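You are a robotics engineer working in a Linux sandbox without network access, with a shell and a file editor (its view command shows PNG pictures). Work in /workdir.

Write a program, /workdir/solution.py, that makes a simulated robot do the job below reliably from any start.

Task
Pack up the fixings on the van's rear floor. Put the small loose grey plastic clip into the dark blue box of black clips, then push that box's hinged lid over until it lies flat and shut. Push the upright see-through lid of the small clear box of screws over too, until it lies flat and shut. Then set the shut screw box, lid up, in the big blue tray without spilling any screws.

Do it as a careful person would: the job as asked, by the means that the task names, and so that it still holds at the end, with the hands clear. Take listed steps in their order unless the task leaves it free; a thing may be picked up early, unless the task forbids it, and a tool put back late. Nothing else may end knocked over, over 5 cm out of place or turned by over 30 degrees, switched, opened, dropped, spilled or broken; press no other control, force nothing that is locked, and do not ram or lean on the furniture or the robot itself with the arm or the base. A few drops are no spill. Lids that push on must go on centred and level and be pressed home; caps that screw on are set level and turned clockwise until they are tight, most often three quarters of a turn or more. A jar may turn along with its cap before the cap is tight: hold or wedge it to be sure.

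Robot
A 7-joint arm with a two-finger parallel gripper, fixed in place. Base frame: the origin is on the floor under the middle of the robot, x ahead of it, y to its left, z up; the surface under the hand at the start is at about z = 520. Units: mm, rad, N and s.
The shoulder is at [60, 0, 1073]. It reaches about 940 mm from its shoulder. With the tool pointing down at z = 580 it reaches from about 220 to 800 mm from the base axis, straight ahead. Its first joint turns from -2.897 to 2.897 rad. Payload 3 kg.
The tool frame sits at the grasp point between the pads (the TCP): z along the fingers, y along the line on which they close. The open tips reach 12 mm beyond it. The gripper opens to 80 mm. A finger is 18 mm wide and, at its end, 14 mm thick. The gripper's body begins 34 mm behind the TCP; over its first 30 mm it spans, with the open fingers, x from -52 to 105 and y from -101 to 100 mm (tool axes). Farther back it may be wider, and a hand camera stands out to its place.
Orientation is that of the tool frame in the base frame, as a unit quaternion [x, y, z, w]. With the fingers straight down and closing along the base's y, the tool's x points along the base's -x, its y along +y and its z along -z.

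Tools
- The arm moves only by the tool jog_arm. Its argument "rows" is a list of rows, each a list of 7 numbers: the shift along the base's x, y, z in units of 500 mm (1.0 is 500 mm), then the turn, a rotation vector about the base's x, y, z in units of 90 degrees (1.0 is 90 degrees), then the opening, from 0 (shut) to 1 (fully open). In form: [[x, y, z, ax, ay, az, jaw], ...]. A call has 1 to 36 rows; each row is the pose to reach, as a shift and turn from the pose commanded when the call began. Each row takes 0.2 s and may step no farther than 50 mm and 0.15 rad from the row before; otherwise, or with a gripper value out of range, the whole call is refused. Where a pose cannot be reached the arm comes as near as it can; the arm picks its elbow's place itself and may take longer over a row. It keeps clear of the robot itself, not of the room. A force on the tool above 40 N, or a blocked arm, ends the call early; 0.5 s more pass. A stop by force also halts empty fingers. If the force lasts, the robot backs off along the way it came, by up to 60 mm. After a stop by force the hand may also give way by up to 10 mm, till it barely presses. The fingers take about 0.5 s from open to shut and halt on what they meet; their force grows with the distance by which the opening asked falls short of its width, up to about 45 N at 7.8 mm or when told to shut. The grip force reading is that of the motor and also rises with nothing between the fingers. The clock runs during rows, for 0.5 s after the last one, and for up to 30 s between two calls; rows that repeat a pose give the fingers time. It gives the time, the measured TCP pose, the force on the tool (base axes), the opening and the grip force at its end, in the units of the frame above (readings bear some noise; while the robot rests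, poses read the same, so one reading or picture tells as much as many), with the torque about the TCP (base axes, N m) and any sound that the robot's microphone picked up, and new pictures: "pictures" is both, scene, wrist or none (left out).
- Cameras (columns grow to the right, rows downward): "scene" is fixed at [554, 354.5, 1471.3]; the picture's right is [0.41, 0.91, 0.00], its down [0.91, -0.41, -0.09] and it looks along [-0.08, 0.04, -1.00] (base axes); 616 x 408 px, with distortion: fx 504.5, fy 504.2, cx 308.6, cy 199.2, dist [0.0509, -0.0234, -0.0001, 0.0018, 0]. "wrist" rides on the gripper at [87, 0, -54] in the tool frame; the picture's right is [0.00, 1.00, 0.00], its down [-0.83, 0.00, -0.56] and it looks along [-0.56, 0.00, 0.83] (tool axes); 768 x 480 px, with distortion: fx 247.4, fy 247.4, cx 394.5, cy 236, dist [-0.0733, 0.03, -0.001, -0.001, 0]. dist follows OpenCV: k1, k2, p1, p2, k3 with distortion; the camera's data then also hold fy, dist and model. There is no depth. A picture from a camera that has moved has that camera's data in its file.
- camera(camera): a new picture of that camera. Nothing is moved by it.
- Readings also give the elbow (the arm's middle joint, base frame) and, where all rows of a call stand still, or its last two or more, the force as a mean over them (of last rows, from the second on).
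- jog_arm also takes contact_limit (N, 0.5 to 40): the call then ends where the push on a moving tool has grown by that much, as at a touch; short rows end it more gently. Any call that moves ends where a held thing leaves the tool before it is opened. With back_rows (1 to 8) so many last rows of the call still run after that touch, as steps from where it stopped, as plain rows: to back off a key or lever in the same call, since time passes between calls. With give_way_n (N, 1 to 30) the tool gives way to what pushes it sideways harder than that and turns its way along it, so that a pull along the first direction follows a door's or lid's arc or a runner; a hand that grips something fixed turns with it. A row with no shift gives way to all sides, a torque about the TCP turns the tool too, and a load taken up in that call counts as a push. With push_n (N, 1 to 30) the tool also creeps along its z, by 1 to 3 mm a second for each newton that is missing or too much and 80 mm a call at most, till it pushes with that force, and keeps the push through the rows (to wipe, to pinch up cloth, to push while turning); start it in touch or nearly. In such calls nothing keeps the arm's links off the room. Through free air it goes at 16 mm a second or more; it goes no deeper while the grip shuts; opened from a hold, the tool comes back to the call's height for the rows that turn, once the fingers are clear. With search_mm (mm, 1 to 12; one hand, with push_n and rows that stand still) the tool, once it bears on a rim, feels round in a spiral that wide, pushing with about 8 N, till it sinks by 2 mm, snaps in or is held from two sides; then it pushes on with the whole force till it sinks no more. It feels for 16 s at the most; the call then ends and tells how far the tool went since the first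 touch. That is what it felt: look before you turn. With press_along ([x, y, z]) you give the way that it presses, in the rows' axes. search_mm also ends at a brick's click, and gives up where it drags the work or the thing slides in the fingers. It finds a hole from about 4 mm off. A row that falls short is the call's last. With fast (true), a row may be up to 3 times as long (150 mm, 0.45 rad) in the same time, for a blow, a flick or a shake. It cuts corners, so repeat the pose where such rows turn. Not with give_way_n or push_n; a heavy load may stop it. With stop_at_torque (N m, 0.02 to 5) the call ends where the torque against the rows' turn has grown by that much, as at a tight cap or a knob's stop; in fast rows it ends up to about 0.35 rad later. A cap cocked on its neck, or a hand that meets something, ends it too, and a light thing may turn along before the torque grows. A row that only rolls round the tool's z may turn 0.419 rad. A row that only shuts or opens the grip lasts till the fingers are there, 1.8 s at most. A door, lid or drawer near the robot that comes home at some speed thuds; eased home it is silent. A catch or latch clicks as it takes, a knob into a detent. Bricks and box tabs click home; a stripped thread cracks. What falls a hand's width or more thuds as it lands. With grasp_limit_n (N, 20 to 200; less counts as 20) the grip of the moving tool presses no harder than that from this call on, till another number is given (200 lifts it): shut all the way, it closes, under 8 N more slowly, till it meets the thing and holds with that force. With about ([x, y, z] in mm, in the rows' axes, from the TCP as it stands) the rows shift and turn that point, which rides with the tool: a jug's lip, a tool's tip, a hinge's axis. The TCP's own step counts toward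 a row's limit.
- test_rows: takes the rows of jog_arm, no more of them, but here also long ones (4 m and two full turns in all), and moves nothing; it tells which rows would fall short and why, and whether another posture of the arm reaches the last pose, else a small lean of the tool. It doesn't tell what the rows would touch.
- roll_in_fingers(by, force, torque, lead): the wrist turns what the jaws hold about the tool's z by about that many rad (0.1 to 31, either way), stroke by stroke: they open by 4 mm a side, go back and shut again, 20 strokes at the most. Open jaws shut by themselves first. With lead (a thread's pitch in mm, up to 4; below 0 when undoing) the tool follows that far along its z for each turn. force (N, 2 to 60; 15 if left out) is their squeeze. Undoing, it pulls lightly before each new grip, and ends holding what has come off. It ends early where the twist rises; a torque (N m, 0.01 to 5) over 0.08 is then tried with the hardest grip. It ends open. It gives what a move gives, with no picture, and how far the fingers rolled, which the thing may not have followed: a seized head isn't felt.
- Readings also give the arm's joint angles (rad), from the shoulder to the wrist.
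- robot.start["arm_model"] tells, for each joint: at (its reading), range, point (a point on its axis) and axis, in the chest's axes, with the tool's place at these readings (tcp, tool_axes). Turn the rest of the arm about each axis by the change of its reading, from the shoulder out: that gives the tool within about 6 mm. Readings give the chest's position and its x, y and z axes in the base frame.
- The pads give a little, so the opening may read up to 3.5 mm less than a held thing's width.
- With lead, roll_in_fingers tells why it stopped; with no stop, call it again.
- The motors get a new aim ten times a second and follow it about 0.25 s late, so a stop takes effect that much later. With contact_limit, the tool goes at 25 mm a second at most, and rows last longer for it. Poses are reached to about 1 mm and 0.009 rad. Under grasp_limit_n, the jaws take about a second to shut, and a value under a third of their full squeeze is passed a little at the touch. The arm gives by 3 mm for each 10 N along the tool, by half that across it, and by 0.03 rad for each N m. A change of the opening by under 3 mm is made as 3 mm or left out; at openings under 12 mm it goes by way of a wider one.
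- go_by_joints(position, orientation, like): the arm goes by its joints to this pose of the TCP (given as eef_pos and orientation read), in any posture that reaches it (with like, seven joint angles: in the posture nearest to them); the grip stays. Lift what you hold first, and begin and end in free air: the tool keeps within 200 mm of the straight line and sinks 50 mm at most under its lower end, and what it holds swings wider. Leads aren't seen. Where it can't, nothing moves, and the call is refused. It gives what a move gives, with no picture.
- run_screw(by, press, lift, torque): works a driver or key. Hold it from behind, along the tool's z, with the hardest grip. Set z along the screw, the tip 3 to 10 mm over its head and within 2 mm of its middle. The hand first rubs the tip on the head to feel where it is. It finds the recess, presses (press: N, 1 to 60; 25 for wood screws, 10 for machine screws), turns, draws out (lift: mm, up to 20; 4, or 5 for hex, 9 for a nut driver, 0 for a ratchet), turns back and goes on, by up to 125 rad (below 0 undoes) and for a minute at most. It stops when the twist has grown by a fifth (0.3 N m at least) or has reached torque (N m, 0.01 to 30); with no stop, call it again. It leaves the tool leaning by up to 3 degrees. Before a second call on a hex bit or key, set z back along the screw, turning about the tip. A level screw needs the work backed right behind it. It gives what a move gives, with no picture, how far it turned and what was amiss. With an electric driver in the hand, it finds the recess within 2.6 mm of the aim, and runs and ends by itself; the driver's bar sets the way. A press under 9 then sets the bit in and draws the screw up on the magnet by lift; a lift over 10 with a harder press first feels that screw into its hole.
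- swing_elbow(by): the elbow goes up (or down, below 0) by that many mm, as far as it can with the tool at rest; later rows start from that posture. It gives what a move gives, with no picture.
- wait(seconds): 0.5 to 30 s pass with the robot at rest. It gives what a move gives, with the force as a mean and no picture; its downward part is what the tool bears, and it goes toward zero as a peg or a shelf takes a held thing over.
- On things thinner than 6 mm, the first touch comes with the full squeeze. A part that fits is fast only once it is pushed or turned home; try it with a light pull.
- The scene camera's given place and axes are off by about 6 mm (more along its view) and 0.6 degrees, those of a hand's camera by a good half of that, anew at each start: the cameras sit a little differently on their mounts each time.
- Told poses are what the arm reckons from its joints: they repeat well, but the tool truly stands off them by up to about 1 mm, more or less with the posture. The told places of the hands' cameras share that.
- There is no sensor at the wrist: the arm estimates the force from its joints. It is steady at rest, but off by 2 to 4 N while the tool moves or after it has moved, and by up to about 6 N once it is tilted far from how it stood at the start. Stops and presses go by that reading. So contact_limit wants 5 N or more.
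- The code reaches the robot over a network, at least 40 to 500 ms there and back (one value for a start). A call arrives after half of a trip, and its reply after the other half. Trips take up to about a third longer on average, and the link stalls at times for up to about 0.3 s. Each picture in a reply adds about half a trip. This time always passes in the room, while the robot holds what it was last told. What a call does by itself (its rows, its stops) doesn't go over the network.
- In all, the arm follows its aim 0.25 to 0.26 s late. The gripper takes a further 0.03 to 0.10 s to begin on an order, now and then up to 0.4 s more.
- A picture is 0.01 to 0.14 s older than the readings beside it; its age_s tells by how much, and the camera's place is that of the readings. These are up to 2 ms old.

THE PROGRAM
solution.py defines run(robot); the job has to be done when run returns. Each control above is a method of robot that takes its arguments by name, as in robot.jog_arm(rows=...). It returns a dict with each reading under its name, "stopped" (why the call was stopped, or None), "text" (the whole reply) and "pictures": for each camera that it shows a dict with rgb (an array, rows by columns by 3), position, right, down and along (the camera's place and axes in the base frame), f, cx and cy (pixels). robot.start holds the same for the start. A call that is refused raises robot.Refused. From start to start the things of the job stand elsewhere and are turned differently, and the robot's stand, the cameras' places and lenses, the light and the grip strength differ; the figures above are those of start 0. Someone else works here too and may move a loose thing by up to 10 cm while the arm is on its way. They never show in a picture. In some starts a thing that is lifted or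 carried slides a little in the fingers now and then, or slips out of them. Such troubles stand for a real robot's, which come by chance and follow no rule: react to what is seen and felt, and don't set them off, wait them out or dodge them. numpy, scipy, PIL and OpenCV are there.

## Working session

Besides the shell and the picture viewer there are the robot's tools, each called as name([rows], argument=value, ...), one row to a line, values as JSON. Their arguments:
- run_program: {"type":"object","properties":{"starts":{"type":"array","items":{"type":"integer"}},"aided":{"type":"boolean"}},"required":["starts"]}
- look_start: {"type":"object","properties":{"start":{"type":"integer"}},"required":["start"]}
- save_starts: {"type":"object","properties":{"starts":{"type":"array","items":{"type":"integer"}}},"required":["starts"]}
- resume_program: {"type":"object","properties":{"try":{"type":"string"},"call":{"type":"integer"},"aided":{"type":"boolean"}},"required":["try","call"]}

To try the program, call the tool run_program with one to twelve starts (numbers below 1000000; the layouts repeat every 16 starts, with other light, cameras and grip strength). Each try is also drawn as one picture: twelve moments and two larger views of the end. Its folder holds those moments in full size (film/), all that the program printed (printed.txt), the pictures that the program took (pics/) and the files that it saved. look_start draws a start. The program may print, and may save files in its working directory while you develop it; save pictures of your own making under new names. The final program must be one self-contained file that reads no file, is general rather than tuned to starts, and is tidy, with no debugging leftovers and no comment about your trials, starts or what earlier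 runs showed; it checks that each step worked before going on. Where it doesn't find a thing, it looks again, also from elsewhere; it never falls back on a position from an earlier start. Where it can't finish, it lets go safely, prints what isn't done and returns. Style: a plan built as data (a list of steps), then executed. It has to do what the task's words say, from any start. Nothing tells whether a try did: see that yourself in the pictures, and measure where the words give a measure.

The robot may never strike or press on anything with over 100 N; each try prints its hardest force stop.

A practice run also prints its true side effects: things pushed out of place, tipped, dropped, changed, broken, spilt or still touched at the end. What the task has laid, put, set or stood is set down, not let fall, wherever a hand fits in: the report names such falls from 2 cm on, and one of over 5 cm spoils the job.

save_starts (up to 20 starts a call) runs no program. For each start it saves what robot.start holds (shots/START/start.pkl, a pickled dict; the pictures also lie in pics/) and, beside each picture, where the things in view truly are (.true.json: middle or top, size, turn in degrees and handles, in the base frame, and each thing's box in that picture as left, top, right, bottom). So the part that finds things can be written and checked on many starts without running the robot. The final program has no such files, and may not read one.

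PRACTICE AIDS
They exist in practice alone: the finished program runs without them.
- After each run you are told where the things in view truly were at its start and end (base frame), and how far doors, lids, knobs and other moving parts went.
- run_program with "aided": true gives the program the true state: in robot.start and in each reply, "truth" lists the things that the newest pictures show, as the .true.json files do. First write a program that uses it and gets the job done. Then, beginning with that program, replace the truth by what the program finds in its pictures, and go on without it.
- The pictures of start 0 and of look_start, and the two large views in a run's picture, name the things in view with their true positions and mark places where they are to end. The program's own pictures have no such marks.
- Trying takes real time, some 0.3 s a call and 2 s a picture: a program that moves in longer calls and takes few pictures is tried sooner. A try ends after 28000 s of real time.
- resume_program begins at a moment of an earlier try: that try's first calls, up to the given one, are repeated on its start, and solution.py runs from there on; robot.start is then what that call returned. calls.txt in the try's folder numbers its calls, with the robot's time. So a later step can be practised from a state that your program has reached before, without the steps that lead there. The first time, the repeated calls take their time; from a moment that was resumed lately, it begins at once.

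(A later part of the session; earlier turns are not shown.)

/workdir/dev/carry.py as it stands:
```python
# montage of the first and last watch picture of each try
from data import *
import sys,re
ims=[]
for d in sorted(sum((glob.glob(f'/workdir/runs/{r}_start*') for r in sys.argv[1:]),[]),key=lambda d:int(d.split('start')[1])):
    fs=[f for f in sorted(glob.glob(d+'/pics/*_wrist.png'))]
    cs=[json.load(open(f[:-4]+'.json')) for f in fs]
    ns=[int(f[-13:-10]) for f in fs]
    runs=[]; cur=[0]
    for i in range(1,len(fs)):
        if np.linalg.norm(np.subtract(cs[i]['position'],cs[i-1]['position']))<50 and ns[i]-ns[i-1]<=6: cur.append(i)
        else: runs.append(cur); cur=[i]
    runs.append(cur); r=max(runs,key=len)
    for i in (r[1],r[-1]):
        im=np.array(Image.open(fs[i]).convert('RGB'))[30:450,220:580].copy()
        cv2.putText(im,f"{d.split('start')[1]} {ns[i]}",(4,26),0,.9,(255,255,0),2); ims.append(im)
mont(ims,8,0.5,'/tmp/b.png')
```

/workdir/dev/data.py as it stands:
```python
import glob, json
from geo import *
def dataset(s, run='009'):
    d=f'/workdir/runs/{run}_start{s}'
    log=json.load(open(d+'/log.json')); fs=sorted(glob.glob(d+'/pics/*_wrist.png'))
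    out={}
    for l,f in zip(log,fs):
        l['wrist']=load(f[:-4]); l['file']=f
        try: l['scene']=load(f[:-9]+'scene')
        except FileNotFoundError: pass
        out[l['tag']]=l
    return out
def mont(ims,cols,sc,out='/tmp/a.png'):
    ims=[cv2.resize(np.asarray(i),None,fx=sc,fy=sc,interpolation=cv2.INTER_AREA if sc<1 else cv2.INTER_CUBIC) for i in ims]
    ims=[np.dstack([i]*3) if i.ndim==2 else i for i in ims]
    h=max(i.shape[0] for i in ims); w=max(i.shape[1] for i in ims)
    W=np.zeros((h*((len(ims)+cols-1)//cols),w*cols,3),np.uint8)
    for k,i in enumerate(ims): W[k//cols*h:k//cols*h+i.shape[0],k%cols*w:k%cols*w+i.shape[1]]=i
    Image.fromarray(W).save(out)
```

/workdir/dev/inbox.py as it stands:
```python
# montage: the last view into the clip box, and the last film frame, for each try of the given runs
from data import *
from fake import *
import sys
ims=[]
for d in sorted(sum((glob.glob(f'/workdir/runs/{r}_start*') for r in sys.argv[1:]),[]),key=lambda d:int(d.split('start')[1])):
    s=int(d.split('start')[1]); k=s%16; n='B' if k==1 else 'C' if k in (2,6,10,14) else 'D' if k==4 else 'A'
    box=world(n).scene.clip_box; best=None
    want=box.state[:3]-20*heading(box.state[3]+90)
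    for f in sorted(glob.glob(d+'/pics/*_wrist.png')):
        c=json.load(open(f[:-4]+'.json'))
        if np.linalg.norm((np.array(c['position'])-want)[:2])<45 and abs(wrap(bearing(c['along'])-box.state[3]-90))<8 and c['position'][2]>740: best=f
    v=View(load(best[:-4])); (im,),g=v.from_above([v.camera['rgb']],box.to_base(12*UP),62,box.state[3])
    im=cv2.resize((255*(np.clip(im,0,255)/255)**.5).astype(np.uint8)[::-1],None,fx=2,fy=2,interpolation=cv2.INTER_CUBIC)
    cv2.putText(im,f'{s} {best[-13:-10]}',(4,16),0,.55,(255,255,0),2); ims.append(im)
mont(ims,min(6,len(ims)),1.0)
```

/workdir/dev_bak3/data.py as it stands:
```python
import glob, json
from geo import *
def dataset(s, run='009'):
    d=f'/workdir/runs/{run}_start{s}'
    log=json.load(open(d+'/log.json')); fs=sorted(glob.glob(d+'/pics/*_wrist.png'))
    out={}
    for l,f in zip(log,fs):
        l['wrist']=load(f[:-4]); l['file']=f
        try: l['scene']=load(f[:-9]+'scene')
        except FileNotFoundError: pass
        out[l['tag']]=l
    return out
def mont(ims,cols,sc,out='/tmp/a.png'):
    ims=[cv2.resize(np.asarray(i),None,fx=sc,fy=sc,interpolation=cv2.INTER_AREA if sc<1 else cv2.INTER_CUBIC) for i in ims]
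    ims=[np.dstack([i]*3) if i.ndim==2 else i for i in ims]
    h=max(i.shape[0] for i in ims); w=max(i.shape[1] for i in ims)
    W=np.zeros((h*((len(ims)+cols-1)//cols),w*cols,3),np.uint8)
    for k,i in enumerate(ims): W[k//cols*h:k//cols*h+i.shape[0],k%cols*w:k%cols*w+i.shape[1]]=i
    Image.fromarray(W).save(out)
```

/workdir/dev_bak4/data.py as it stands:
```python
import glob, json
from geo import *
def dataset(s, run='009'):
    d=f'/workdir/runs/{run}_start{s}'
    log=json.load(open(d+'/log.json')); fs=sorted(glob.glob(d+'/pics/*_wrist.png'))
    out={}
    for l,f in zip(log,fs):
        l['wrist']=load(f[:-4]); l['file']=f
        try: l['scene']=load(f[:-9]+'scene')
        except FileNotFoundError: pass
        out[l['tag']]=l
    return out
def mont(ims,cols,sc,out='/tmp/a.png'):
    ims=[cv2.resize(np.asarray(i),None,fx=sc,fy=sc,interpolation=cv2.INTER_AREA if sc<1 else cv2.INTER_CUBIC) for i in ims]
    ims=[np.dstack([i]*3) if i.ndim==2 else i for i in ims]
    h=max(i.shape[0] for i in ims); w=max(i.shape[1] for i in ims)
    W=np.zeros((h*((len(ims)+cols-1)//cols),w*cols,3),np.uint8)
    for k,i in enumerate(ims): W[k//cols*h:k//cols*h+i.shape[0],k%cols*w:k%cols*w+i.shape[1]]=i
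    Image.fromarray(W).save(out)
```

View /tmp/a.png

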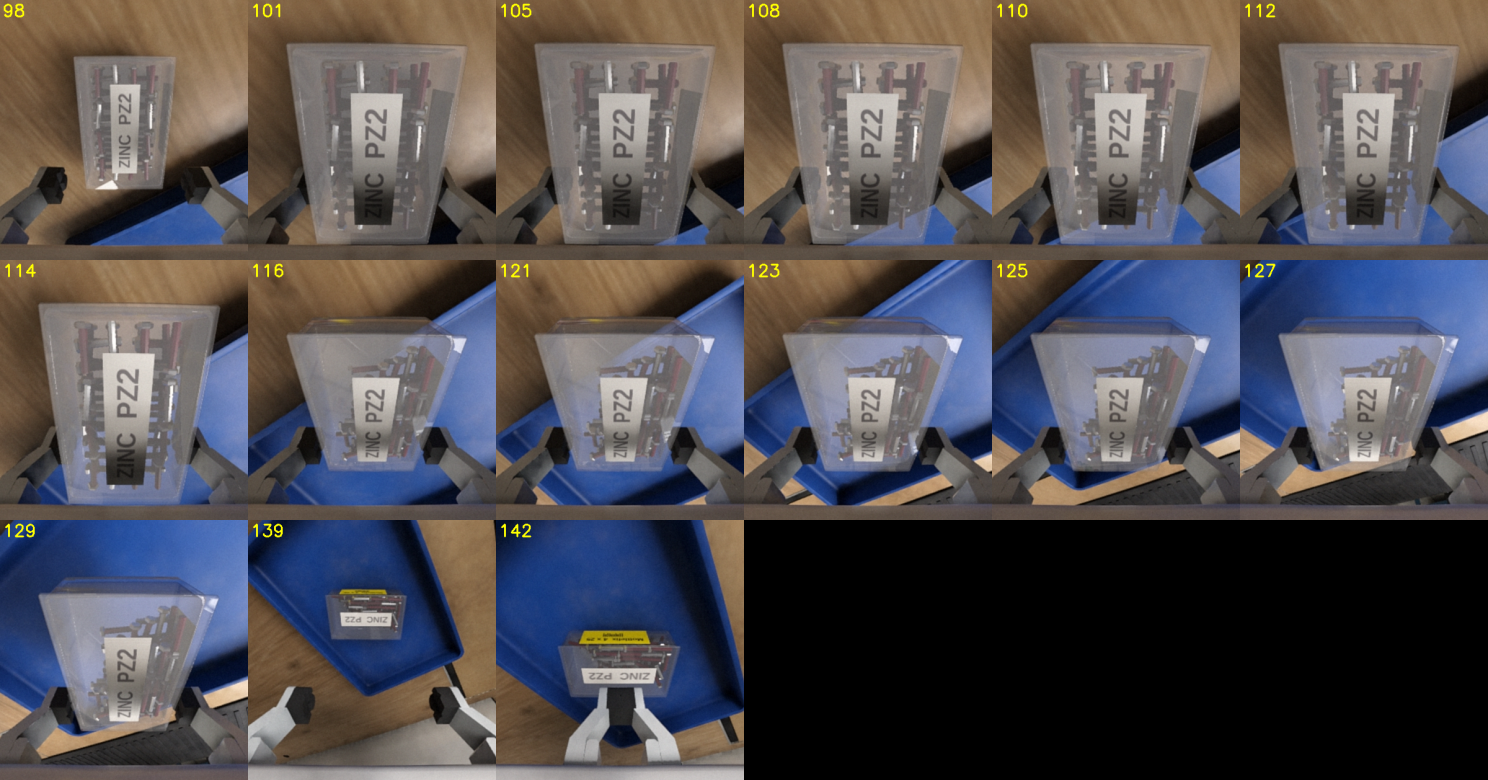

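run_program(starts=[141,142,143,144,146,147,148,149,150,161,164,177])

```text
start 141: the program ran to its end; ended at 190 s after 144 calls; force stops 0; side effects: none; picture: runs/042_start141/film.png
truly, at the start (base frame, mm): curtain clip middle [617.0, 476.0, 523.0], turned -45.0 degrees; clip box middle [665.0, 354.0, 543.0], turned -45.0 degrees; clip box lid middle [710.0, 399.0, 612.0], turned to 110.0 degrees (shut 0.0, open 110.0); screw box lid middle [538.0, 624.0, 585.0], turned to 90.0 degrees (shut 0.0, open 150.0); screw box middle [545.0, 590.0, 535.0], turned 12.0 degrees; bonded parts tray top [403.0, 460.0, 523.0], turned -45.0 degrees; insulating tape middle [679.0, 170.0, 529.0], turned -45.0 degrees; trim clip middle [667.0, 316.0, 534.0], turned -45.0 degrees
truly, at the end (base frame, mm): clip box middle [665.0, 354.0, 543.0], turned -45.0 degrees; clip box lid middle [664.0, 352.0, 568.0], turned to -0.0 degrees (shut 0.0, open 110.0); screw box lid middle [401.0, 458.0, 556.0], turned to -0.0 degrees (shut 0.0, open 150.0); screw box middle [401.0, 458.0, 539.0], turned 12.0 degrees; bonded parts tray top [403.0, 460.0, 523.0], turned -45.0 degrees; screw middle [393.0, 436.0, 549.0], turned -163.0 degrees; screw middle [417.0, 441.0, 549.0], turned -165.0 degrees; screw middle [385.0, 474.0, 549.0], turned 17.0 degrees; screw middle [409.0, 480.0, 549.0], turned -174.0 degrees; screw middle [366.0, 444.0, 549.0], turned -174.0 degrees; screw middle [438.0, 459.0, 549.0], turned -167.0 degrees; screw middle [369.0, 431.0, 549.0], turned -164.0 degrees; screw middle [441.0, 446.0, 549.0], turned 10.0 degrees; screw middle [361.0, 470.0, 549.0], turned 7.0 degrees; screw middle [433.0, 485.0, 549.0], turned -168.0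 degrees; screw middle [388.0, 441.0, 543.0], turned -81.0 degrees
truly, parts that move: clip box lid turns from 0 (shut) to 110 (open) degrees: 110 at the start, -0 to 110 on the way, -0 at the end; screw box lid turns from 0 (shut) to 150 (open) degrees: 90 at the start, -0 to 90 on the way, -0 at the end
Done: find the tray and the boxes
Done: put the clip into the clip box
Done: shut the clip box's lid
Done: shut the screw box's lid
Done: set the screw box in the tray
Done: leave the tray in its place
Done: take the hand away

start 142: the program ran to its end; ended at 194 s after 141 calls; force stops 0; side effects: none; picture: runs/042_start142/film.png
truly, at the start (base frame, mm): curtain clip middle [653.0, 441.0, 523.0], turned -45.0 degrees; clip box middle [700.0, 318.0, 543.0], turned -45.0 degrees; clip box lid middle [745.0, 363.0, 612.0], turned to 110.0 degrees (shut 0.0, open 110.0); screw box lid middle [573.0, 589.0, 585.0], turned to 90.0 degrees (shut 0.0, open 150.0); screw box middle [581.0, 555.0, 535.0], turned 12.0 degrees; bonded parts tray top [438.0, 424.0, 523.0], turned -45.0 degrees; insulating tape middle [714.0, 134.0, 529.0], turned -45.0 degrees; trim clip middle [662.0, 319.0, 534.0], turned -45.0 degrees; trim clip middle [681.0, 299.0, 534.0], turned -45.0 degrees; trim clip middle [702.0, 281.0, 534.0], turned -45.0 degrees; bonded parts tray middle [438.0, 424.0, 535.0], turned -45.0 degrees; trim clip middle [681.0, 337.0, 534.0], turned -45.0 degrees; trim clip middle [698.0, 320.0, 534.0], turned -45.0 degrees; trim clip middle [719.0, 300.0, 534.0], turned -45.0 degrees; trim clip middle [697.0, 356.0, 534.0], turned -45.0 degrees; trim clip middle [719.0, 334.0, 534.0], turned -45.0 degrees
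truly, at the end (base frame, mm): clip box middle [700.0, 318.0, 543.0], turned -45.0 degrees; clip box lid middle [699.0, 317.0, 568.0], turned to -0.0 degrees (shut 0.0, open 110.0); screw box lid middle [435.0, 425.0, 556.0], turned to -0.0 degrees (shut 0.0, open 150.0); screw box middle [435.0, 425.0, 539.0], turned 11.0 degrees; bonded parts tray top [438.0, 424.0, 523.0], turned -45.0 degrees; screw middle [451.0, 408.0, 549.0], turned -166.0 degrees; screw middle [427.0, 404.0, 549.0], turned -164.0 degrees; screw middle [443.0, 446.0, 549.0], turned -175.0 degrees; screw middle [419.0, 442.0, 549.0], turned 16.0 degrees; screw middle [400.0, 411.0, 549.0], turned -175.0 degrees; screw middle [475.0, 413.0, 549.0], turned 10.0 degrees; screw middle [403.0, 399.0, 549.0], turned -165.0 degrees; screw middle [467.0, 451.0, 549.0], turned -168.0 degrees; screw middle [395.0, 437.0, 549.0], turned 7.0 degrees; screw middle [432.0, 410.0, 543.0], turned 103.0 degrees; screw middle [465.0, 417.0, 543.0], turned 97.0 degrees
truly, parts that move: clip box lid turns from 0 (shut) to 110 (open) degrees: 110 at the start, -0 to 110 on the way, -0 at the end; screw box lid turns from 0 (shut) to 150 (open) degrees: 90 at the start, -0 to 90 on the way, -0 at the end
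Done: find the tray and the boxes
Done: put the clip into the clip box
Done: shut the clip box's lid
Done: shut the screw box's lid
Done: set the screw box in the tray
Done: leave the tray in its place
Done: take the hand away

start 143: the program ran to its end; ended at 188 s after 145 calls; force stops 0; side effects: none; picture: runs/042_start143/film.png
truly, at the start (base frame, mm): curtain clip middle [617.0, 476.0, 523.0], turned -45.0 degrees; clip box middle [665.0, 354.0, 543.0], turned -45.0 degrees; clip box lid middle [710.0, 399.0, 612.0], turned to 110.0 degrees (shut 0.0, open 110.0); screw box lid middle [538.0, 624.0, 585.0], turned to 90.0 degrees (shut 0.0, open 150.0); screw box middle [545.0, 590.0, 535.0], turned 12.0 degrees; bonded parts tray top [403.0, 460.0, 523.0], turned -45.0 degrees; bonded parts tray middle [403.0, 460.0, 535.0], turned -45.0 degrees; screw middle [513.0, 564.0, 545.0], turned -164.0 degrees; screw middle [511.0, 576.0, 545.0], turned -174.0 degrees; screw middle [508.0, 589.0, 545.0], turned -174.0 degrees; screw middle [537.0, 569.0, 545.0], turned -163.0 degrees; screw middle [505.0, 602.0, 545.0], turned 8.0 degrees; screw middle [505.0, 596.0, 539.0], turned -78.0 degrees; screw middle [535.0, 582.0, 545.0], turned 7.0 degrees; trim clip middle [627.0, 355.0, 534.0], turned -45.0 degrees; screw middle [543.0, 576.0, 539.0], turned 104.0 degrees
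truly, at the end (base frame, mm): clip box middle [665.0, 354.0, 543.0], turned -45.0 degrees; clip box lid middle [663.0, 352.0, 568.0], turned to -0.0 degrees (shut 0.0, open 110.0); screw box lid middle [402.0, 461.0, 556.0], turned to -0.0 degrees (shut 0.0, open 150.0); screw box middle [402.0, 461.0, 539.0], turned 11.0 degrees; bonded parts tray top [403.0, 460.0, 523.0], turned -45.0 degrees; screw middle [394.0, 439.0, 549.0], turned -164.0 degrees; screw middle [418.0, 443.0, 549.0], turned -166.0 degrees; screw middle [386.0, 477.0, 549.0], turned 16.0 degrees; screw middle [410.0, 481.0, 549.0], turned -175.0 degrees; screw middle [368.0, 447.0, 549.0], turned -176.0 degrees; screw middle [439.0, 461.0, 549.0], turned -168.0 degrees; screw middle [370.0, 435.0, 549.0], turned -166.0 degrees; screw middle [363.0, 473.0, 549.0], turned 6.0 degrees; screw middle [442.0, 448.0, 549.0], turned 9.0 degrees; screw middle [434.0, 486.0, 549.0], turned -168.0 degrees; screw middle [421.0, 450.0, 543.0], turned 108.0 degrees
truly, parts that move: clip box lid turns from 0 (shut) to 110 (open) degrees: 110 at the start, -0 to 110 on the way, -0 at the end; screw box lid turns from 0 (shut) to 150 (open) degrees: 90 at the start, -0 to 90 on the way, -0 at the end
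Done: find the tray and the boxes
Done: put the clip into the clip box
Done: shut the clip box's lid
Done: shut the screw box's lid
Done: set the screw box in the tray
Done: leave the tray in its place
Done: take the hand away

start 144: the program ran to its end; ended at 187 s after 141 calls; force stops 1, the hardest at 40 N; side effects: none; picture: runs/042_start144/film.png
truly, at the start (base frame, mm): curtain clip middle [617.0, 476.0, 523.0], turned -45.0 degrees; clip box middle [665.0, 354.0, 543.0], turned -45.0 degrees; clip box lid middle [710.0, 399.0, 612.0], turned to 110.0 degrees (shut 0.0, open 110.0); screw box lid middle [538.0, 624.0, 585.0], turned to 90.0 degrees (shut 0.0, open 150.0); screw box middle [545.0, 590.0, 535.0], turned 12.0 degrees; bonded parts tray top [403.0, 460.0, 523.0], turned -45.0 degrees; insulating tape middle [679.0, 170.0, 529.0], turned -45.0 degrees; trim clip middle [646.0, 335.0, 534.0], turned -45.0 degrees; trim clip middle [627.0, 355.0, 534.0], turned -45.0 degrees; trim clip middle [667.0, 316.0, 534.0], turned -45.0 degrees; trim clip middle [646.0, 372.0, 534.0], turned -45.0 degrees; trim clip middle [663.0, 356.0, 534.0], turned -45.0 degrees; trim clip middle [684.0, 336.0, 534.0], turned -45.0 degrees; trim clip middle [684.0, 369.0, 534.0], turned -45.0 degrees; trim clip middle [662.0, 391.0, 534.0], turned -45.0 degrees; trim clip middle [701.0, 352.0, 534.0], turned -45.0 degrees
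truly, at the end (base frame, mm): clip box middle [666.0, 354.0, 543.0], turned -45.0 degrees; clip box lid middle [664.0, 353.0, 568.0], turned to -0.0 degrees (shut 0.0, open 110.0); screw box lid middle [401.0, 460.0, 556.0], turned to -0.0 degrees (shut 0.0, open 150.0); screw box middle [401.0, 460.0, 539.0], turned 11.0 degrees; bonded parts tray top [403.0, 460.0, 523.0], turned -45.0 degrees; screw middle [417.0, 445.0, 549.0], turned -166.0 degrees; screw middle [393.0, 440.0, 549.0], turned -164.0 degrees; screw middle [409.0, 483.0, 549.0], turned -175.0 degrees; screw middle [385.0, 478.0, 549.0], turned 16.0 degrees; screw middle [440.0, 450.0, 549.0], turned 10.0 degrees; screw middle [369.0, 435.0, 549.0], turned -164.0 degrees; screw middle [433.0, 487.0, 549.0], turned -168.0 degrees; screw middle [361.0, 473.0, 549.0], turned 7.0 degrees; screw middle [420.0, 450.0, 543.0], turned 107.0 degrees; screw middle [431.0, 453.0, 543.0], turned 97.0 degrees; screw middle [438.0, 462.0, 537.0], turned -170.0 degrees
truly, parts that move: clip box lid turns from 0 (shut) to 110 (open) degrees: 110 at the start, -0 to 110 on the way, -0 at the end; screw box lid turns from 0 (shut) to 150 (open) degrees: 90 at the start, -0 to 90 on the way, -0 at the end
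Done: find the tray and the boxes
Done: put the clip into the clip box
Done: shut the clip box's lid
Done: shut the screw box's lid
Done: set the screw box in the tray
Done: leave the tray in its place
Done: take the hand away

start 146: the program ran to its end; ended at 199 s after 142 calls; force stops 0; side effects: none; picture: runs/042_start146/film.png
truly, at the start (base frame, mm): curtain clip middle [653.0, 441.0, 523.0], turned -45.0 degrees; clip box middle [700.0, 318.0, 543.0], turned -45.0 degrees; clip box lid middle [745.0, 363.0, 612.0], turned to 110.0 degrees (shut 0.0, open 110.0); screw box lid middle [573.0, 589.0, 585.0], turned to 90.0 degrees (shut 0.0, open 150.0); screw box middle [580.0, 555.0, 535.0], turned 12.0 degrees; bonded parts tray top [438.0, 424.0, 523.0], turned -45.0 degrees; bonded parts tray middle [438.0, 424.0, 535.0], turned -45.0 degrees
truly, at the end (base frame, mm): clip box middle [700.0, 319.0, 543.0], turned -45.0 degrees; clip box lid middle [699.0, 318.0, 568.0], turned to -0.0 degrees (shut 0.0, open 110.0); screw box lid middle [437.0, 425.0, 556.0], turned to -0.0 degrees (shut 0.0, open 150.0); screw box middle [437.0, 425.0, 539.0], turned 11.0 degrees; bonded parts tray top [438.0, 424.0, 523.0], turned -45.0 degrees; screw middle [427.0, 415.0, 549.0], turned 6.0 degrees; screw middle [429.0, 403.0, 549.0], turned -164.0 degrees; screw middle [453.0, 408.0, 549.0], turned -165.0 degrees; screw middle [421.0, 441.0, 549.0], turned 17.0 degrees; screw middle [445.0, 446.0, 549.0], turned -174.0 degrees; screw middle [403.0, 410.0, 549.0], turned -174.0 degrees; screw middle [474.0, 426.0, 549.0], turned -167.0 degrees; screw middle [405.0, 398.0, 549.0], turned -165.0 degrees; screw middle [477.0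, 413.0, 549.0], turned 10.0 degrees; screw middle [398.0, 436.0, 549.0], turned 7.0 degrees; screw middle [469.0, 451.0, 549.0], turned -168.0 degrees
truly, parts that move: clip box lid turns from 0 (shut) to 110 (open) degrees: 110 at the start, -0 to 110 on the way, -0 at the end; screw box lid turns from 0 (shut) to 150 (open) degrees: 90 at the start, -0 to 90 on the way, -0 at the end
Done: find the tray and the boxes
Done: put the clip into the clip box
Done: shut the clip box's lid
Done: shut the screw box's lid
Done: set the screw box in the tray
Done: leave the tray in its place
Done: take the hand away

start 147: the program ran to its end; ended at 209 s after 145 calls; force stops 0; side effects: none; picture: runs/042_start147/film.png
truly, at the start (base frame, mm): curtain clip middle [617.0, 476.0, 523.0], turned -45.0 degrees; clip box middle [665.0, 354.0, 543.0], turned -45.0 degrees; clip box lid middle [710.0, 399.0, 612.0], turned to 110.0 degrees (shut 0.0, open 110.0); screw box lid middle [538.0, 624.0, 585.0], turned to 90.0 degrees (shut 0.0, open 150.0); screw box middle [545.0, 590.0, 535.0], turned 12.0 degrees; bonded parts tray top [403.0, 460.0, 523.0], turned -45.0 degrees; bonded parts tray middle [403.0, 460.0, 535.0], turned -45.0 degrees; screw middle [513.0, 564.0, 545.0], turned -164.0 degrees; screw middle [510.0, 569.0, 539.0], turned -79.0 degrees; screw middle [511.0, 576.0, 545.0], turned -174.0 degrees; screw middle [521.0, 571.0, 539.0], turned 105.0 degrees; screw middle [508.0, 589.0, 545.0], turned -174.0 degrees; trim clip middle [627.0, 355.0, 534.0], turned -45.0 degrees; screw middle [537.0, 569.0, 545.0], turned -163.0 degrees; screw middle [505.0, 596.0, 539.0], turned -78.0 degrees; screw middle [532.0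, 573.0, 539.0], turned -81.0 degrees
truly, at the end (base frame, mm): clip box middle [665.0, 354.0, 543.0], turned -45.0 degrees; clip box lid middle [664.0, 353.0, 568.0], turned to -0.0 degrees (shut 0.0, open 110.0); screw box lid middle [407.0, 459.0, 556.0], turned to -0.0 degrees (shut 0.0, open 150.0); screw box middle [407.0, 459.0, 539.0], turned 12.0 degrees; bonded parts tray top [403.0, 460.0, 523.0], turned -45.0 degrees; screw middle [401.0, 441.0, 549.0], turned -163.0 degrees; screw middle [423.0, 445.0, 549.0], turned -169.0 degrees; screw middle [393.0, 476.0, 549.0], turned 15.0 degrees; screw middle [416.0, 481.0, 549.0], turned -170.0 degrees; screw middle [378.0, 434.0, 549.0], turned -167.0 degrees; screw middle [372.0, 469.0, 549.0], turned 9.0 degrees; screw middle [446.0, 449.0, 549.0], turned 9.0 degrees; screw middle [442.0, 476.0, 549.0], turned 10.0 degrees; screw middle [438.0, 485.0, 549.0], turned -169.0 degrees; screw middle [427.0, 450.0, 543.0], turned 108.0 degrees; screw middle [442.0, 482.0, 543.0], turned -74.0 degrees
truly, parts that move: clip box lid turns from 0 (shut) to 110 (open) degrees: 110 at the start, -0 to 110 on the way, -0 at the end; screw box lid turns from 0 (shut) to 150 (open) degrees: 90 at the start, -0 to 90 on the way, -0 at the end
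Done: find the tray and the boxes
Done: put the clip into the clip box
Done: shut the clip box's lid
Done: shut the screw box's lid
Done: set the screw box in the tray
Done: leave the tray in its place
Done: take the hand away

start 148: the program ran to its end; ended at 208 s after 134 calls; force stops 0; side effects: none; picture: runs/042_start148/film.png
truly, at the start (base frame, mm): curtain clip middle [688.0, 405.0, 523.0], turned -45.0 degrees; clip box middle [735.0, 283.0, 543.0], turned -45.0 degrees; clip box lid middle [780.0, 328.0, 612.0], turned to 110.0 degrees (shut 0.0, open 110.0); screw box lid middle [609.0, 554.0, 585.0], turned to 90.0 degrees (shut 0.0, open 150.0); screw box middle [616.0, 520.0, 535.0], turned 12.0 degrees; bonded parts tray top [474.0, 389.0, 523.0], turned -45.0 degrees; bonded parts tray middle [474.0, 389.0, 535.0], turned -45.0 degrees; trim clip middle [697.0, 284.0, 534.0], turned -45.0 degrees; trim clip middle [717.0, 264.0, 534.0], turned -45.0 degrees; trim clip middle [716.0, 301.0, 534.0], turned -45.0 degrees; trim clip middle [733.0, 285.0, 534.0], turned -45.0 degrees; trim clip middle [738.0, 246.0, 534.0], turned -45.0 degrees; screw middle [584.0, 493.0, 545.0], turned -164.0 degrees; trim clip middle [732.0, 320.0, 534.0], turned -45.0 degrees; screw middle [581.0, 506.0, 545.0], turned -174.0 degrees; screw middle [608.0, 498.0, 545.0], turned -163.0 degrees
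truly, at the end (base frame, mm): clip box middle [736.0, 284.0, 543.0], turned -45.0 degrees; clip box lid middle [735.0, 282.0, 568.0], turned to -0.0 degrees (shut 0.0, open 110.0); screw box lid middle [474.0, 389.0, 556.0], turned to -0.0 degrees (shut 0.0, open 150.0); screw box middle [474.0, 389.0, 539.0], turned 12.0 degrees; bonded parts tray top [474.0, 389.0, 523.0], turned -45.0 degrees; screw middle [490.0, 372.0, 549.0], turned -165.0 degrees; screw middle [466.0, 367.0, 549.0], turned -163.0 degrees; screw middle [482.0, 410.0, 549.0], turned -174.0 degrees; screw middle [458.0, 405.0, 549.0], turned 17.0 degrees; screw middle [512.0, 390.0, 549.0], turned -167.0 degrees; screw middle [514.0, 377.0, 549.0], turned 10.0 degrees; screw middle [440.0, 374.0, 549.0], turned -173.0 degrees; screw middle [506.0, 415.0, 549.0], turned -168.0 degrees; screw middle [443.0, 363.0, 549.0], turned -162.0 degrees; screw middle [434.0, 400.0, 549.0], turned 8.0 degrees; screw middle [493.0, 378.0, 543.0], turned 108.0 degrees
truly, parts that move: clip box lid turns from 0 (shut) to 110 (open) degrees: 110 at the start, -0 to 110 on the way, -0 at the end; screw box lid turns from 0 (shut) to 150 (open) degrees: 90 at the start, -0 to 90 on the way, -0 at the end
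Done: find the tray and the boxes
Done: put the clip into the clip box
Done: shut the clip box's lid
Done: shut the screw box's lid
Done: set the screw box in the tray
Done: leave the tray in its place
Done: take the hand away

start 149: the program ran to its end; ended at 206 s after 139 calls; force stops 0; side effects: none; picture: runs/042_start149/film.png
truly, at the start (base frame, mm): curtain clip middle [617.0, 476.0, 523.0], turned -45.0 degrees; clip box middle [665.0, 354.0, 543.0], turned -45.0 degrees; clip box lid middle [710.0, 399.0, 612.0], turned to 110.0 degrees (shut 0.0, open 110.0); screw box lid middle [538.0, 624.0, 585.0], turned to 90.0 degrees (shut 0.0, open 150.0); screw box middle [545.0, 590.0, 535.0], turned 12.0 degrees; bonded parts tray top [403.0, 460.0, 523.0], turned -45.0 degrees; insulating tape middle [679.0, 170.0, 529.0], turned -45.0 degrees; trim clip middle [646.0, 335.0, 534.0], turned -45.0 degrees; trim clip middle [627.0, 355.0, 534.0], turned -45.0 degrees; trim clip middle [667.0, 316.0, 534.0], turned -45.0 degrees; trim clip middle [646.0, 372.0, 534.0], turned -45.0 degrees; trim clip middle [663.0, 356.0, 534.0], turned -45.0 degrees; bonded parts tray middle [403.0, 460.0, 535.0], turned -45.0 degrees; trim clip middle [684.0, 336.0, 534.0], turned -45.0 degrees
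truly, at the end (base frame, mm): clip box middle [666.0, 354.0, 543.0], turned -45.0 degrees; clip box lid middle [664.0, 353.0, 568.0], turned to -0.0 degrees (shut 0.0, open 110.0); screw box lid middle [404.0, 460.0, 556.0], turned to -0.0 degrees (shut 0.0, open 150.0); screw box middle [404.0, 460.0, 539.0], turned 12.0 degrees; bonded parts tray top [403.0, 460.0, 523.0], turned -45.0 degrees; screw middle [396.0, 439.0, 549.0], turned -163.0 degrees; screw middle [420.0, 444.0, 549.0], turned -165.0 degrees; screw middle [388.0, 476.0, 549.0], turned 17.0 degrees; screw middle [369.0, 446.0, 549.0], turned -174.0 degrees; screw middle [441.0, 461.0, 549.0], turned -167.0 degrees; screw middle [372.0, 433.0, 549.0], turned -164.0 degrees; screw middle [444.0, 449.0, 549.0], turned 10.0 degrees; screw middle [364.0, 471.0, 549.0], turned 8.0 degrees; screw middle [435.0, 487.0, 549.0], turned -168.0 degrees; screw middle [390.0, 443.0, 543.0], turned -81.0 degrees; screw middle [434.0, 452.0, 543.0], turned 98.0 degrees
truly, parts that move: clip box lid turns from 0 (shut) to 110 (open) degrees: 110 at the start, -0 to 110 on the way, -0 at the end; screw box lid turns from 0 (shut) to 150 (open) degrees: 90 at the start, -0 to 90 on the way, -0 at the end
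Done: find the tray and the boxes
Done: put the clip into the clip box
Done: shut the clip box's lid
Done: shut the screw box's lid
Done: set the screw box in the tray
Done: leave the tray in its place
Done: take the hand away

start 150: the program ran to its end; ended at 212 s after 149 calls; force stops 1, the hardest at 40 N; side effects: none; picture: runs/042_start150/film.png
truly, at the start (base frame, mm): curtain clip middle [653.0, 441.0, 523.0], turned -45.0 degrees; clip box middle [700.0, 318.0, 543.0], turned -45.0 degrees; clip box lid middle [745.0, 363.0, 612.0], turned to 110.0 degrees (shut 0.0, open 110.0); screw box lid middle [573.0, 589.0, 585.0], turned to 90.0 degrees (shut 0.0, open 150.0); screw box middle [580.0, 555.0, 535.0], turned 12.0 degrees; bonded parts tray top [438.0, 424.0, 523.0], turned -45.0 degrees
truly, at the end (base frame, mm): clip box middle [700.0, 319.0, 543.0], turned -45.0 degrees; clip box lid middle [699.0, 317.0, 568.0], turned to -0.0 degrees (shut 0.0, open 110.0); screw box lid middle [441.0, 424.0, 556.0], turned to -0.0 degrees (shut 0.0, open 150.0); screw box middle [441.0, 424.0, 539.0], turned 12.0 degrees; bonded parts tray top [438.0, 424.0, 523.0], turned -45.0 degrees; screw middle [456.0, 411.0, 549.0], turned -167.0 degrees; screw middle [432.0, 406.0, 549.0], turned -163.0 degrees; screw middle [447.0, 448.0, 549.0], turned -175.0 degrees; screw middle [423.0, 444.0, 549.0], turned 17.0 degrees; screw middle [480.0, 416.0, 549.0], turned 11.0 degrees; screw middle [408.0, 401.0, 549.0], turned -164.0 degrees; screw middle [472.0, 453.0, 549.0], turned -169.0 degrees; screw middle [400.0, 439.0, 549.0], turned 8.0 degrees; screw middle [427.0, 410.0, 543.0], turned -82.0 degrees; screw middle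 [456.0, 410.0, 537.0], turned 15.0 degrees; bonded parts tray middle [438.0, 424.0, 535.0], turned -45.0 degrees
truly, parts that move: clip box lid turns from 0 (shut) to 110 (open) degrees: 110 at the start, -0 to 110 on the way, -0 at the end; screw box lid turns from 0 (shut) to 150 (open) degrees: 90 at the start, -0 to 90 on the way, -0 at the end
Done: find the tray and the boxes
Done: put the clip into the clip box
Done: shut the clip box's lid
Done: shut the screw box's lid
Done: set the screw box in the tray
Done: leave the tray in its place
Done: take the hand away

start 161: the program ran to its end; ended at 183 s after 139 calls; force stops 2, the hardest at 40 N; side effects: none; picture: runs/042_start161/film.png
truly, at the start (base frame, mm): curtain clip middle [773.0, 0.0, 523.0], turned -90.0 degrees; clip box middle [720.0, -120.0, 543.0], turned -90.0 degrees; clip box lid middle [784.0, -120.0, 612.0], turned to 110.0 degrees (shut 0.0, open 110.0); screw box lid middle [822.0, 161.0, 585.0], turned to 90.0 degrees (shut 0.0, open 150.0); screw box middle [803.0, 132.0, 535.0], turned -33.0 degrees; bonded parts tray top [610.0, 140.0, 523.0], turned -90.0 degrees; insulating tape middle [600.0, -260.0, 529.0], turned -90.0 degrees
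truly, at the end (base frame, mm): clip box middle [718.0, -120.0, 543.0], turned -90.0 degrees; clip box lid middle [716.0, -120.0, 568.0], turned to -0.0 degrees (shut 0.0, open 110.0); screw box lid middle [612.0, 137.0, 556.0], turned to -0.0 degrees (shut 0.0, open 150.0); screw box middle [612.0, 137.0, 539.0], turned -33.0 degrees; bonded parts tray top [610.0, 140.0, 523.0], turned -90.0 degrees; screw middle [591.0, 128.0, 549.0], turned 151.0 degrees; screw middle [612.0, 115.0, 549.0], turned 150.0 degrees; screw middle [612.0, 160.0, 549.0], turned -29.0 degrees; screw middle [633.0, 146.0, 549.0], turned 141.0 degrees; screw middle [578.0, 152.0, 549.0], turned 140.0 degrees; screw middle [571.0, 142.0, 549.0], turned 150.0 degrees; screw middle [632.0, 103.0, 549.0], turned -36.0 degrees; screw middle [592.0, 173.0, 549.0], turned -37.0 degrees; screw middle [653.0, 133.0, 549.0], turned 147.0 degrees; screw middle [617.0, 117.0, 543.0], turned 63.0 degrees; screw middle [590.0, 135.0, 543.0], turned -127.0 degrees
truly, parts that move: clip box lid turns from 0 (shut) to 110 (open) degrees: 110 at the start, -0 to 110 on the way, -0 at the end; screw box lid turns from 0 (shut) to 150 (open) degrees: 90 at the start, -0 to 90 on the way, -0 at the end
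Done: find the tray and the boxes
Done: put the clip into the clip box
Done: shut the clip box's lid
Done: shut the screw box's lid
Done: set the screw box in the tray
Done: leave the tray in its place
Done: take the hand away

start 164: the program ran to its end; ended at 203 s after 140 calls; force stops 0; side effects: none; picture: runs/042_start164/film.png
truly, at the start (base frame, mm): curtain clip middle [688.0, 405.0, 523.0], turned -45.0 degrees; clip box middle [735.0, 283.0, 543.0], turned -45.0 degrees; clip box lid middle [780.0, 328.0, 612.0], turned to 110.0 degrees (shut 0.0, open 110.0); screw box lid middle [609.0, 554.0, 585.0], turned to 90.0 degrees (shut 0.0, open 150.0); screw box middle [616.0, 520.0, 535.0], turned 12.0 degrees; bonded parts tray top [474.0, 389.0, 523.0], turned -45.0 degrees; bonded parts tray middle [474.0, 389.0, 535.0], turned -45.0 degrees; screw middle [584.0, 493.0, 545.0], turned -164.0 degrees; screw middle [581.0, 506.0, 545.0], turned -174.0 degrees; screw middle [579.0, 519.0, 545.0], turned -174.0 degrees; screw middle [576.0, 531.0, 545.0], turned 8.0 degrees; screw middle [575.0, 525.0, 539.0], turned -78.0 degrees; screw middle [584.0, 493.0, 533.0], turned 13.0 degrees
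truly, at the end (base frame, mm): clip box middle [736.0, 283.0, 543.0], turned -45.0 degrees; clip box lid middle [735.0, 282.0, 568.0], turned to -0.0 degrees (shut 0.0, open 110.0); screw box lid middle [471.0, 390.0, 556.0], turned to -0.0 degrees (shut 0.0, open 150.0); screw box middle [471.0, 390.0, 539.0], turned 11.0 degrees; bonded parts tray top [474.0, 389.0, 523.0], turned -45.0 degrees; screw middle [487.0, 373.0, 549.0], turned -166.0 degrees; screw middle [463.0, 368.0, 549.0], turned -164.0 degrees; screw middle [479.0, 411.0, 549.0], turned -175.0 degrees; screw middle [455.0, 406.0, 549.0], turned 16.0 degrees; screw middle [508.0, 390.0, 549.0], turned -167.0 degrees; screw middle [436.0, 376.0, 549.0], turned -175.0 degrees; screw middle [511.0, 378.0, 549.0], turned 10.0 degrees; screw middle [439.0, 363.0, 549.0], turned -164.0 degrees; screw middle [503.0, 416.0, 549.0], turned -168.0 degrees; screw middle [431.0, 401.0, 549.0], turned 7.0 degrees; screw middle [468.0, 374.0, 543.0], turned 103.0 degrees
truly, parts that move: clip box lid turns from 0 (shut) to 110 (open) degrees: 110 at the start, -0 to 110 on the way, -0 at the end; screw box lid turns from 0 (shut) to 150 (open) degrees: 90 at the start, -0 to 90 on the way, -0 at the end
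Done: find the tray and the boxes
Done: put the clip into the clip box
Done: shut the clip box's lid
Done: shut the screw box's lid
Done: set the screw box in the tray
Done: leave the tray in its place
Done: take the hand away

start 177: the program ran to its end; ended at 190 s after 137 calls; force stops 0; side effects: none; picture: runs/042_start177/film.png
truly, at the start (base frame, mm): curtain clip middle [773.0, 0.0, 523.0], turned -90.0 degrees; clip box middle [720.0, -120.0, 543.0], turned -90.0 degrees; clip box lid middle [784.0, -120.0, 612.0], turned to 110.0 degrees (shut 0.0, open 110.0); screw box lid middle [822.0, 161.0, 585.0], turned to 90.0 degrees (shut 0.0, open 150.0); screw box middle [803.0, 132.0, 535.0], turned -33.0 degrees; bonded parts tray top [610.0, 140.0, 523.0], turned -90.0 degrees; bonded parts tray middle [610.0, 140.0, 535.0], turned -90.0 degrees; trim clip middle [694.0, -92.0, 534.0], turned -90.0 degrees; trim clip middle [693.0, -120.0, 534.0], turned -90.0 degrees; trim clip middle [720.0, -94.0, 534.0], turned -90.0 degrees; trim clip middle [695.0, -148.0, 534.0], turned -90.0 degrees; trim clip middle [720.0, -117.0, 534.0], turned -90.0 degrees
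truly, at the end (base frame, mm): clip box middle [721.0, -120.0, 543.0], turned -90.0 degrees; clip box lid middle [719.0, -120.0, 568.0], turned to -0.0 degrees (shut 0.0, open 110.0); screw box lid middle [609.0, 141.0, 556.0], turned to -0.0 degrees (shut 0.0, open 150.0); screw box middle [609.0, 141.0, 539.0], turned -34.0 degrees; bonded parts tray top [610.0, 140.0, 523.0], turned -90.0 degrees; screw middle [609.0, 118.0, 549.0], turned 149.0 degrees; screw middle [588.0, 132.0, 549.0], turned 152.0 degrees; screw middle [630.0, 151.0, 549.0], turned 140.0 degrees; screw middle [610.0, 164.0, 549.0], turned -29.0 degrees; screw middle [636.0, 116.0, 549.0], turned 148.0 degrees; screw middle [575.0, 156.0, 549.0], turned 140.0 degrees; screw middle [629.0, 105.0, 549.0], turned -35.0 degrees; screw middle [568.0, 145.0, 549.0], turned 151.0 degrees; screw middle [589.0, 177.0, 549.0], turned -40.0 degrees; screw middle [650.0, 137.0, 549.0], turned 147.0 degrees; bonded parts tray middle [610.0, 140.0, 535.0], turned -90.0 degrees
truly, parts that move: clip box lid turns from 0 (shut) to 110 (open) degrees: 110 at the start, -0 to 110 on the way, -0 at the end; screw box lid turns from 0 (shut) to 150 (open) degrees: 90 at the start, -0 to 90 on the way, -0 at the end
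Done: find the tray and the boxes
Done: put the clip into the clip box
Done: shut the clip box's lid
Done: shut the screw box's lid
Done: set the screw box in the tray
Done: leave the tray in its place
Done: take the hand away
```

```bash
cd /workdir/dev; rm -f /tmp/a.png /tmp/b.png; python inbox.py 042; python carry.py 042; cd ..; md5sum solution.py runs/042_start177/solution.py; grep -n "#" solution.py | cut -c1-150; grep -nE "open\(|truth|pickle|import os|time\.sleep|print\(" solution.py; grep -l Setback runs/04[12]_start*/printed.txt
```

```text
33d5c1b3214de2be33b902729845f522  solution.py
33d5c1b3214de2be33b902729845f522  runs/042_start177/solution.py
75:# ---------------------------------------------------------------- the things
77:# A convex piece with a visible outline. A label shows only to the sides named in faces.
79:# A block that the hand must keep off.
82:TRAY_FLOOR = 3.5    # the thickness of the tray's bottom
184:# ---------------------------------------------------------------- pictures
505:# ---------------------------------------------------------------- the hand and the arm
507:# Measures of the hand, in the tool frame.
510:TIP, PAD, FINGER = 12.3, 9.5, 14.0    # a finger's end, half its width, its thickness
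516:SAFE_Z = FLOOR + 175    # at this height of the TCP the hand clears the open lids
517:UPRIGHT_REACH = 720.0    # how far from the shoulder the upright hand gets to the floor
518:TURN_RANGE = (-100, 195)    # the wrist's range of yaw, counted from straight outward
680:# ---------------------------------------------------------------- finding the things
682:LID_SHUT = 8.0    # a lid seen under this angle lies on its box
684:# How far a guess at a state may be off, for a thing that stands level and for one that may lean.
903:# ---------------------------------------------------------------- ways to do each move
905:# A way to do a move: what speaks against it, the pose from which it is looked over, and its poses.
1102:# ---------------------------------------------------------------- the job
1490:            print(f'Setback at "{step.text}": {why}')
1499:            print('Not done: ' + '; '.join(left.text for left in PLAN[number:]))
1501:        print(f'Done: {step.text}')
```

View /tmp/a.png

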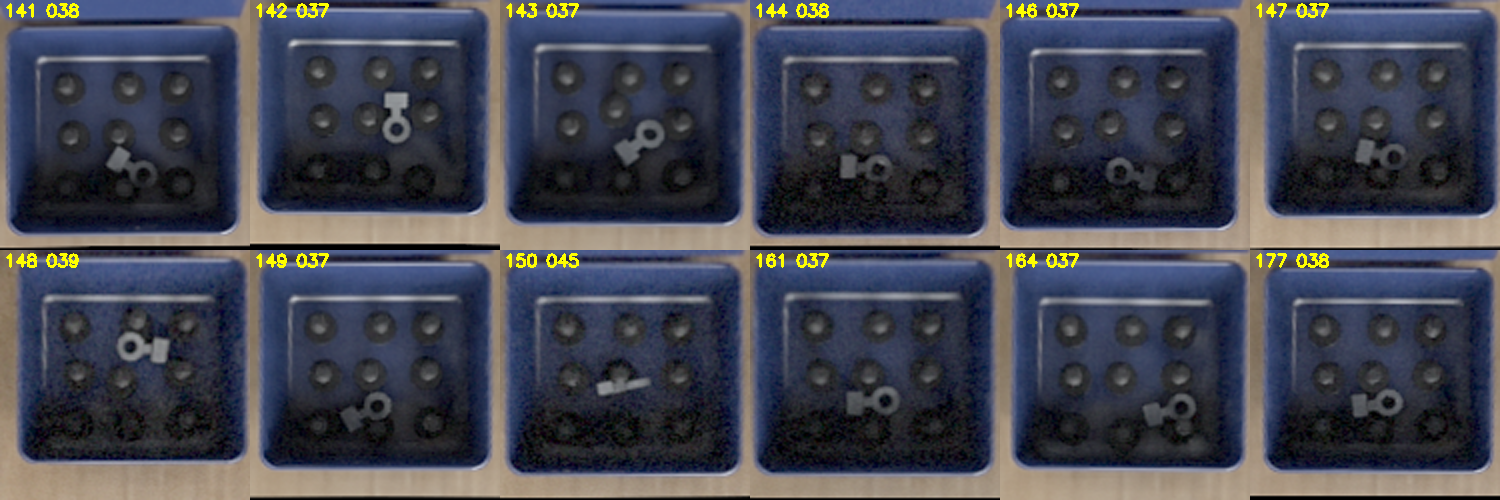

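View /tmp/b.png

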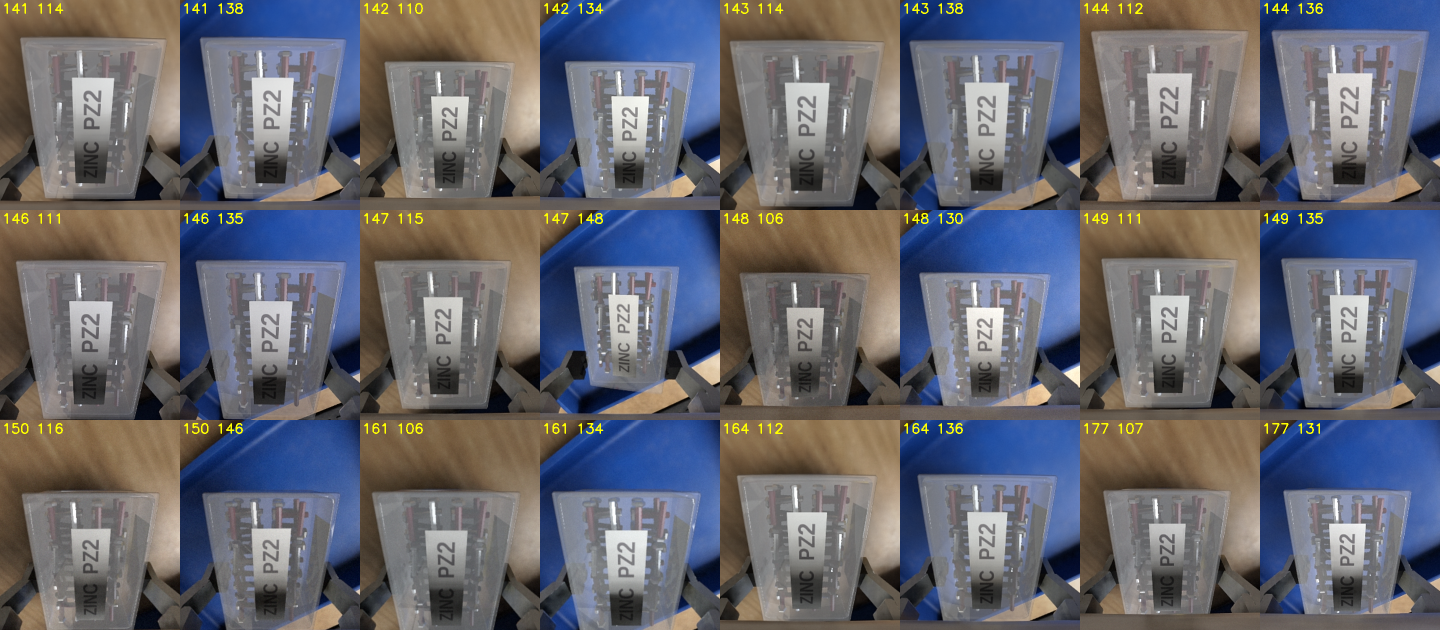

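```bash
cd /workdir && md5sum solution.py && wc -l solution.py && python3 -m py_compile solution.py && echo compiles && grep -nE "open\(|imread|imwrite|pickle|np\.load|np\.save|truth" solution.py | head
```

```text
33d5c1b3214de2be33b902729845f522  solution.py
1501 solution.py
compiles
```

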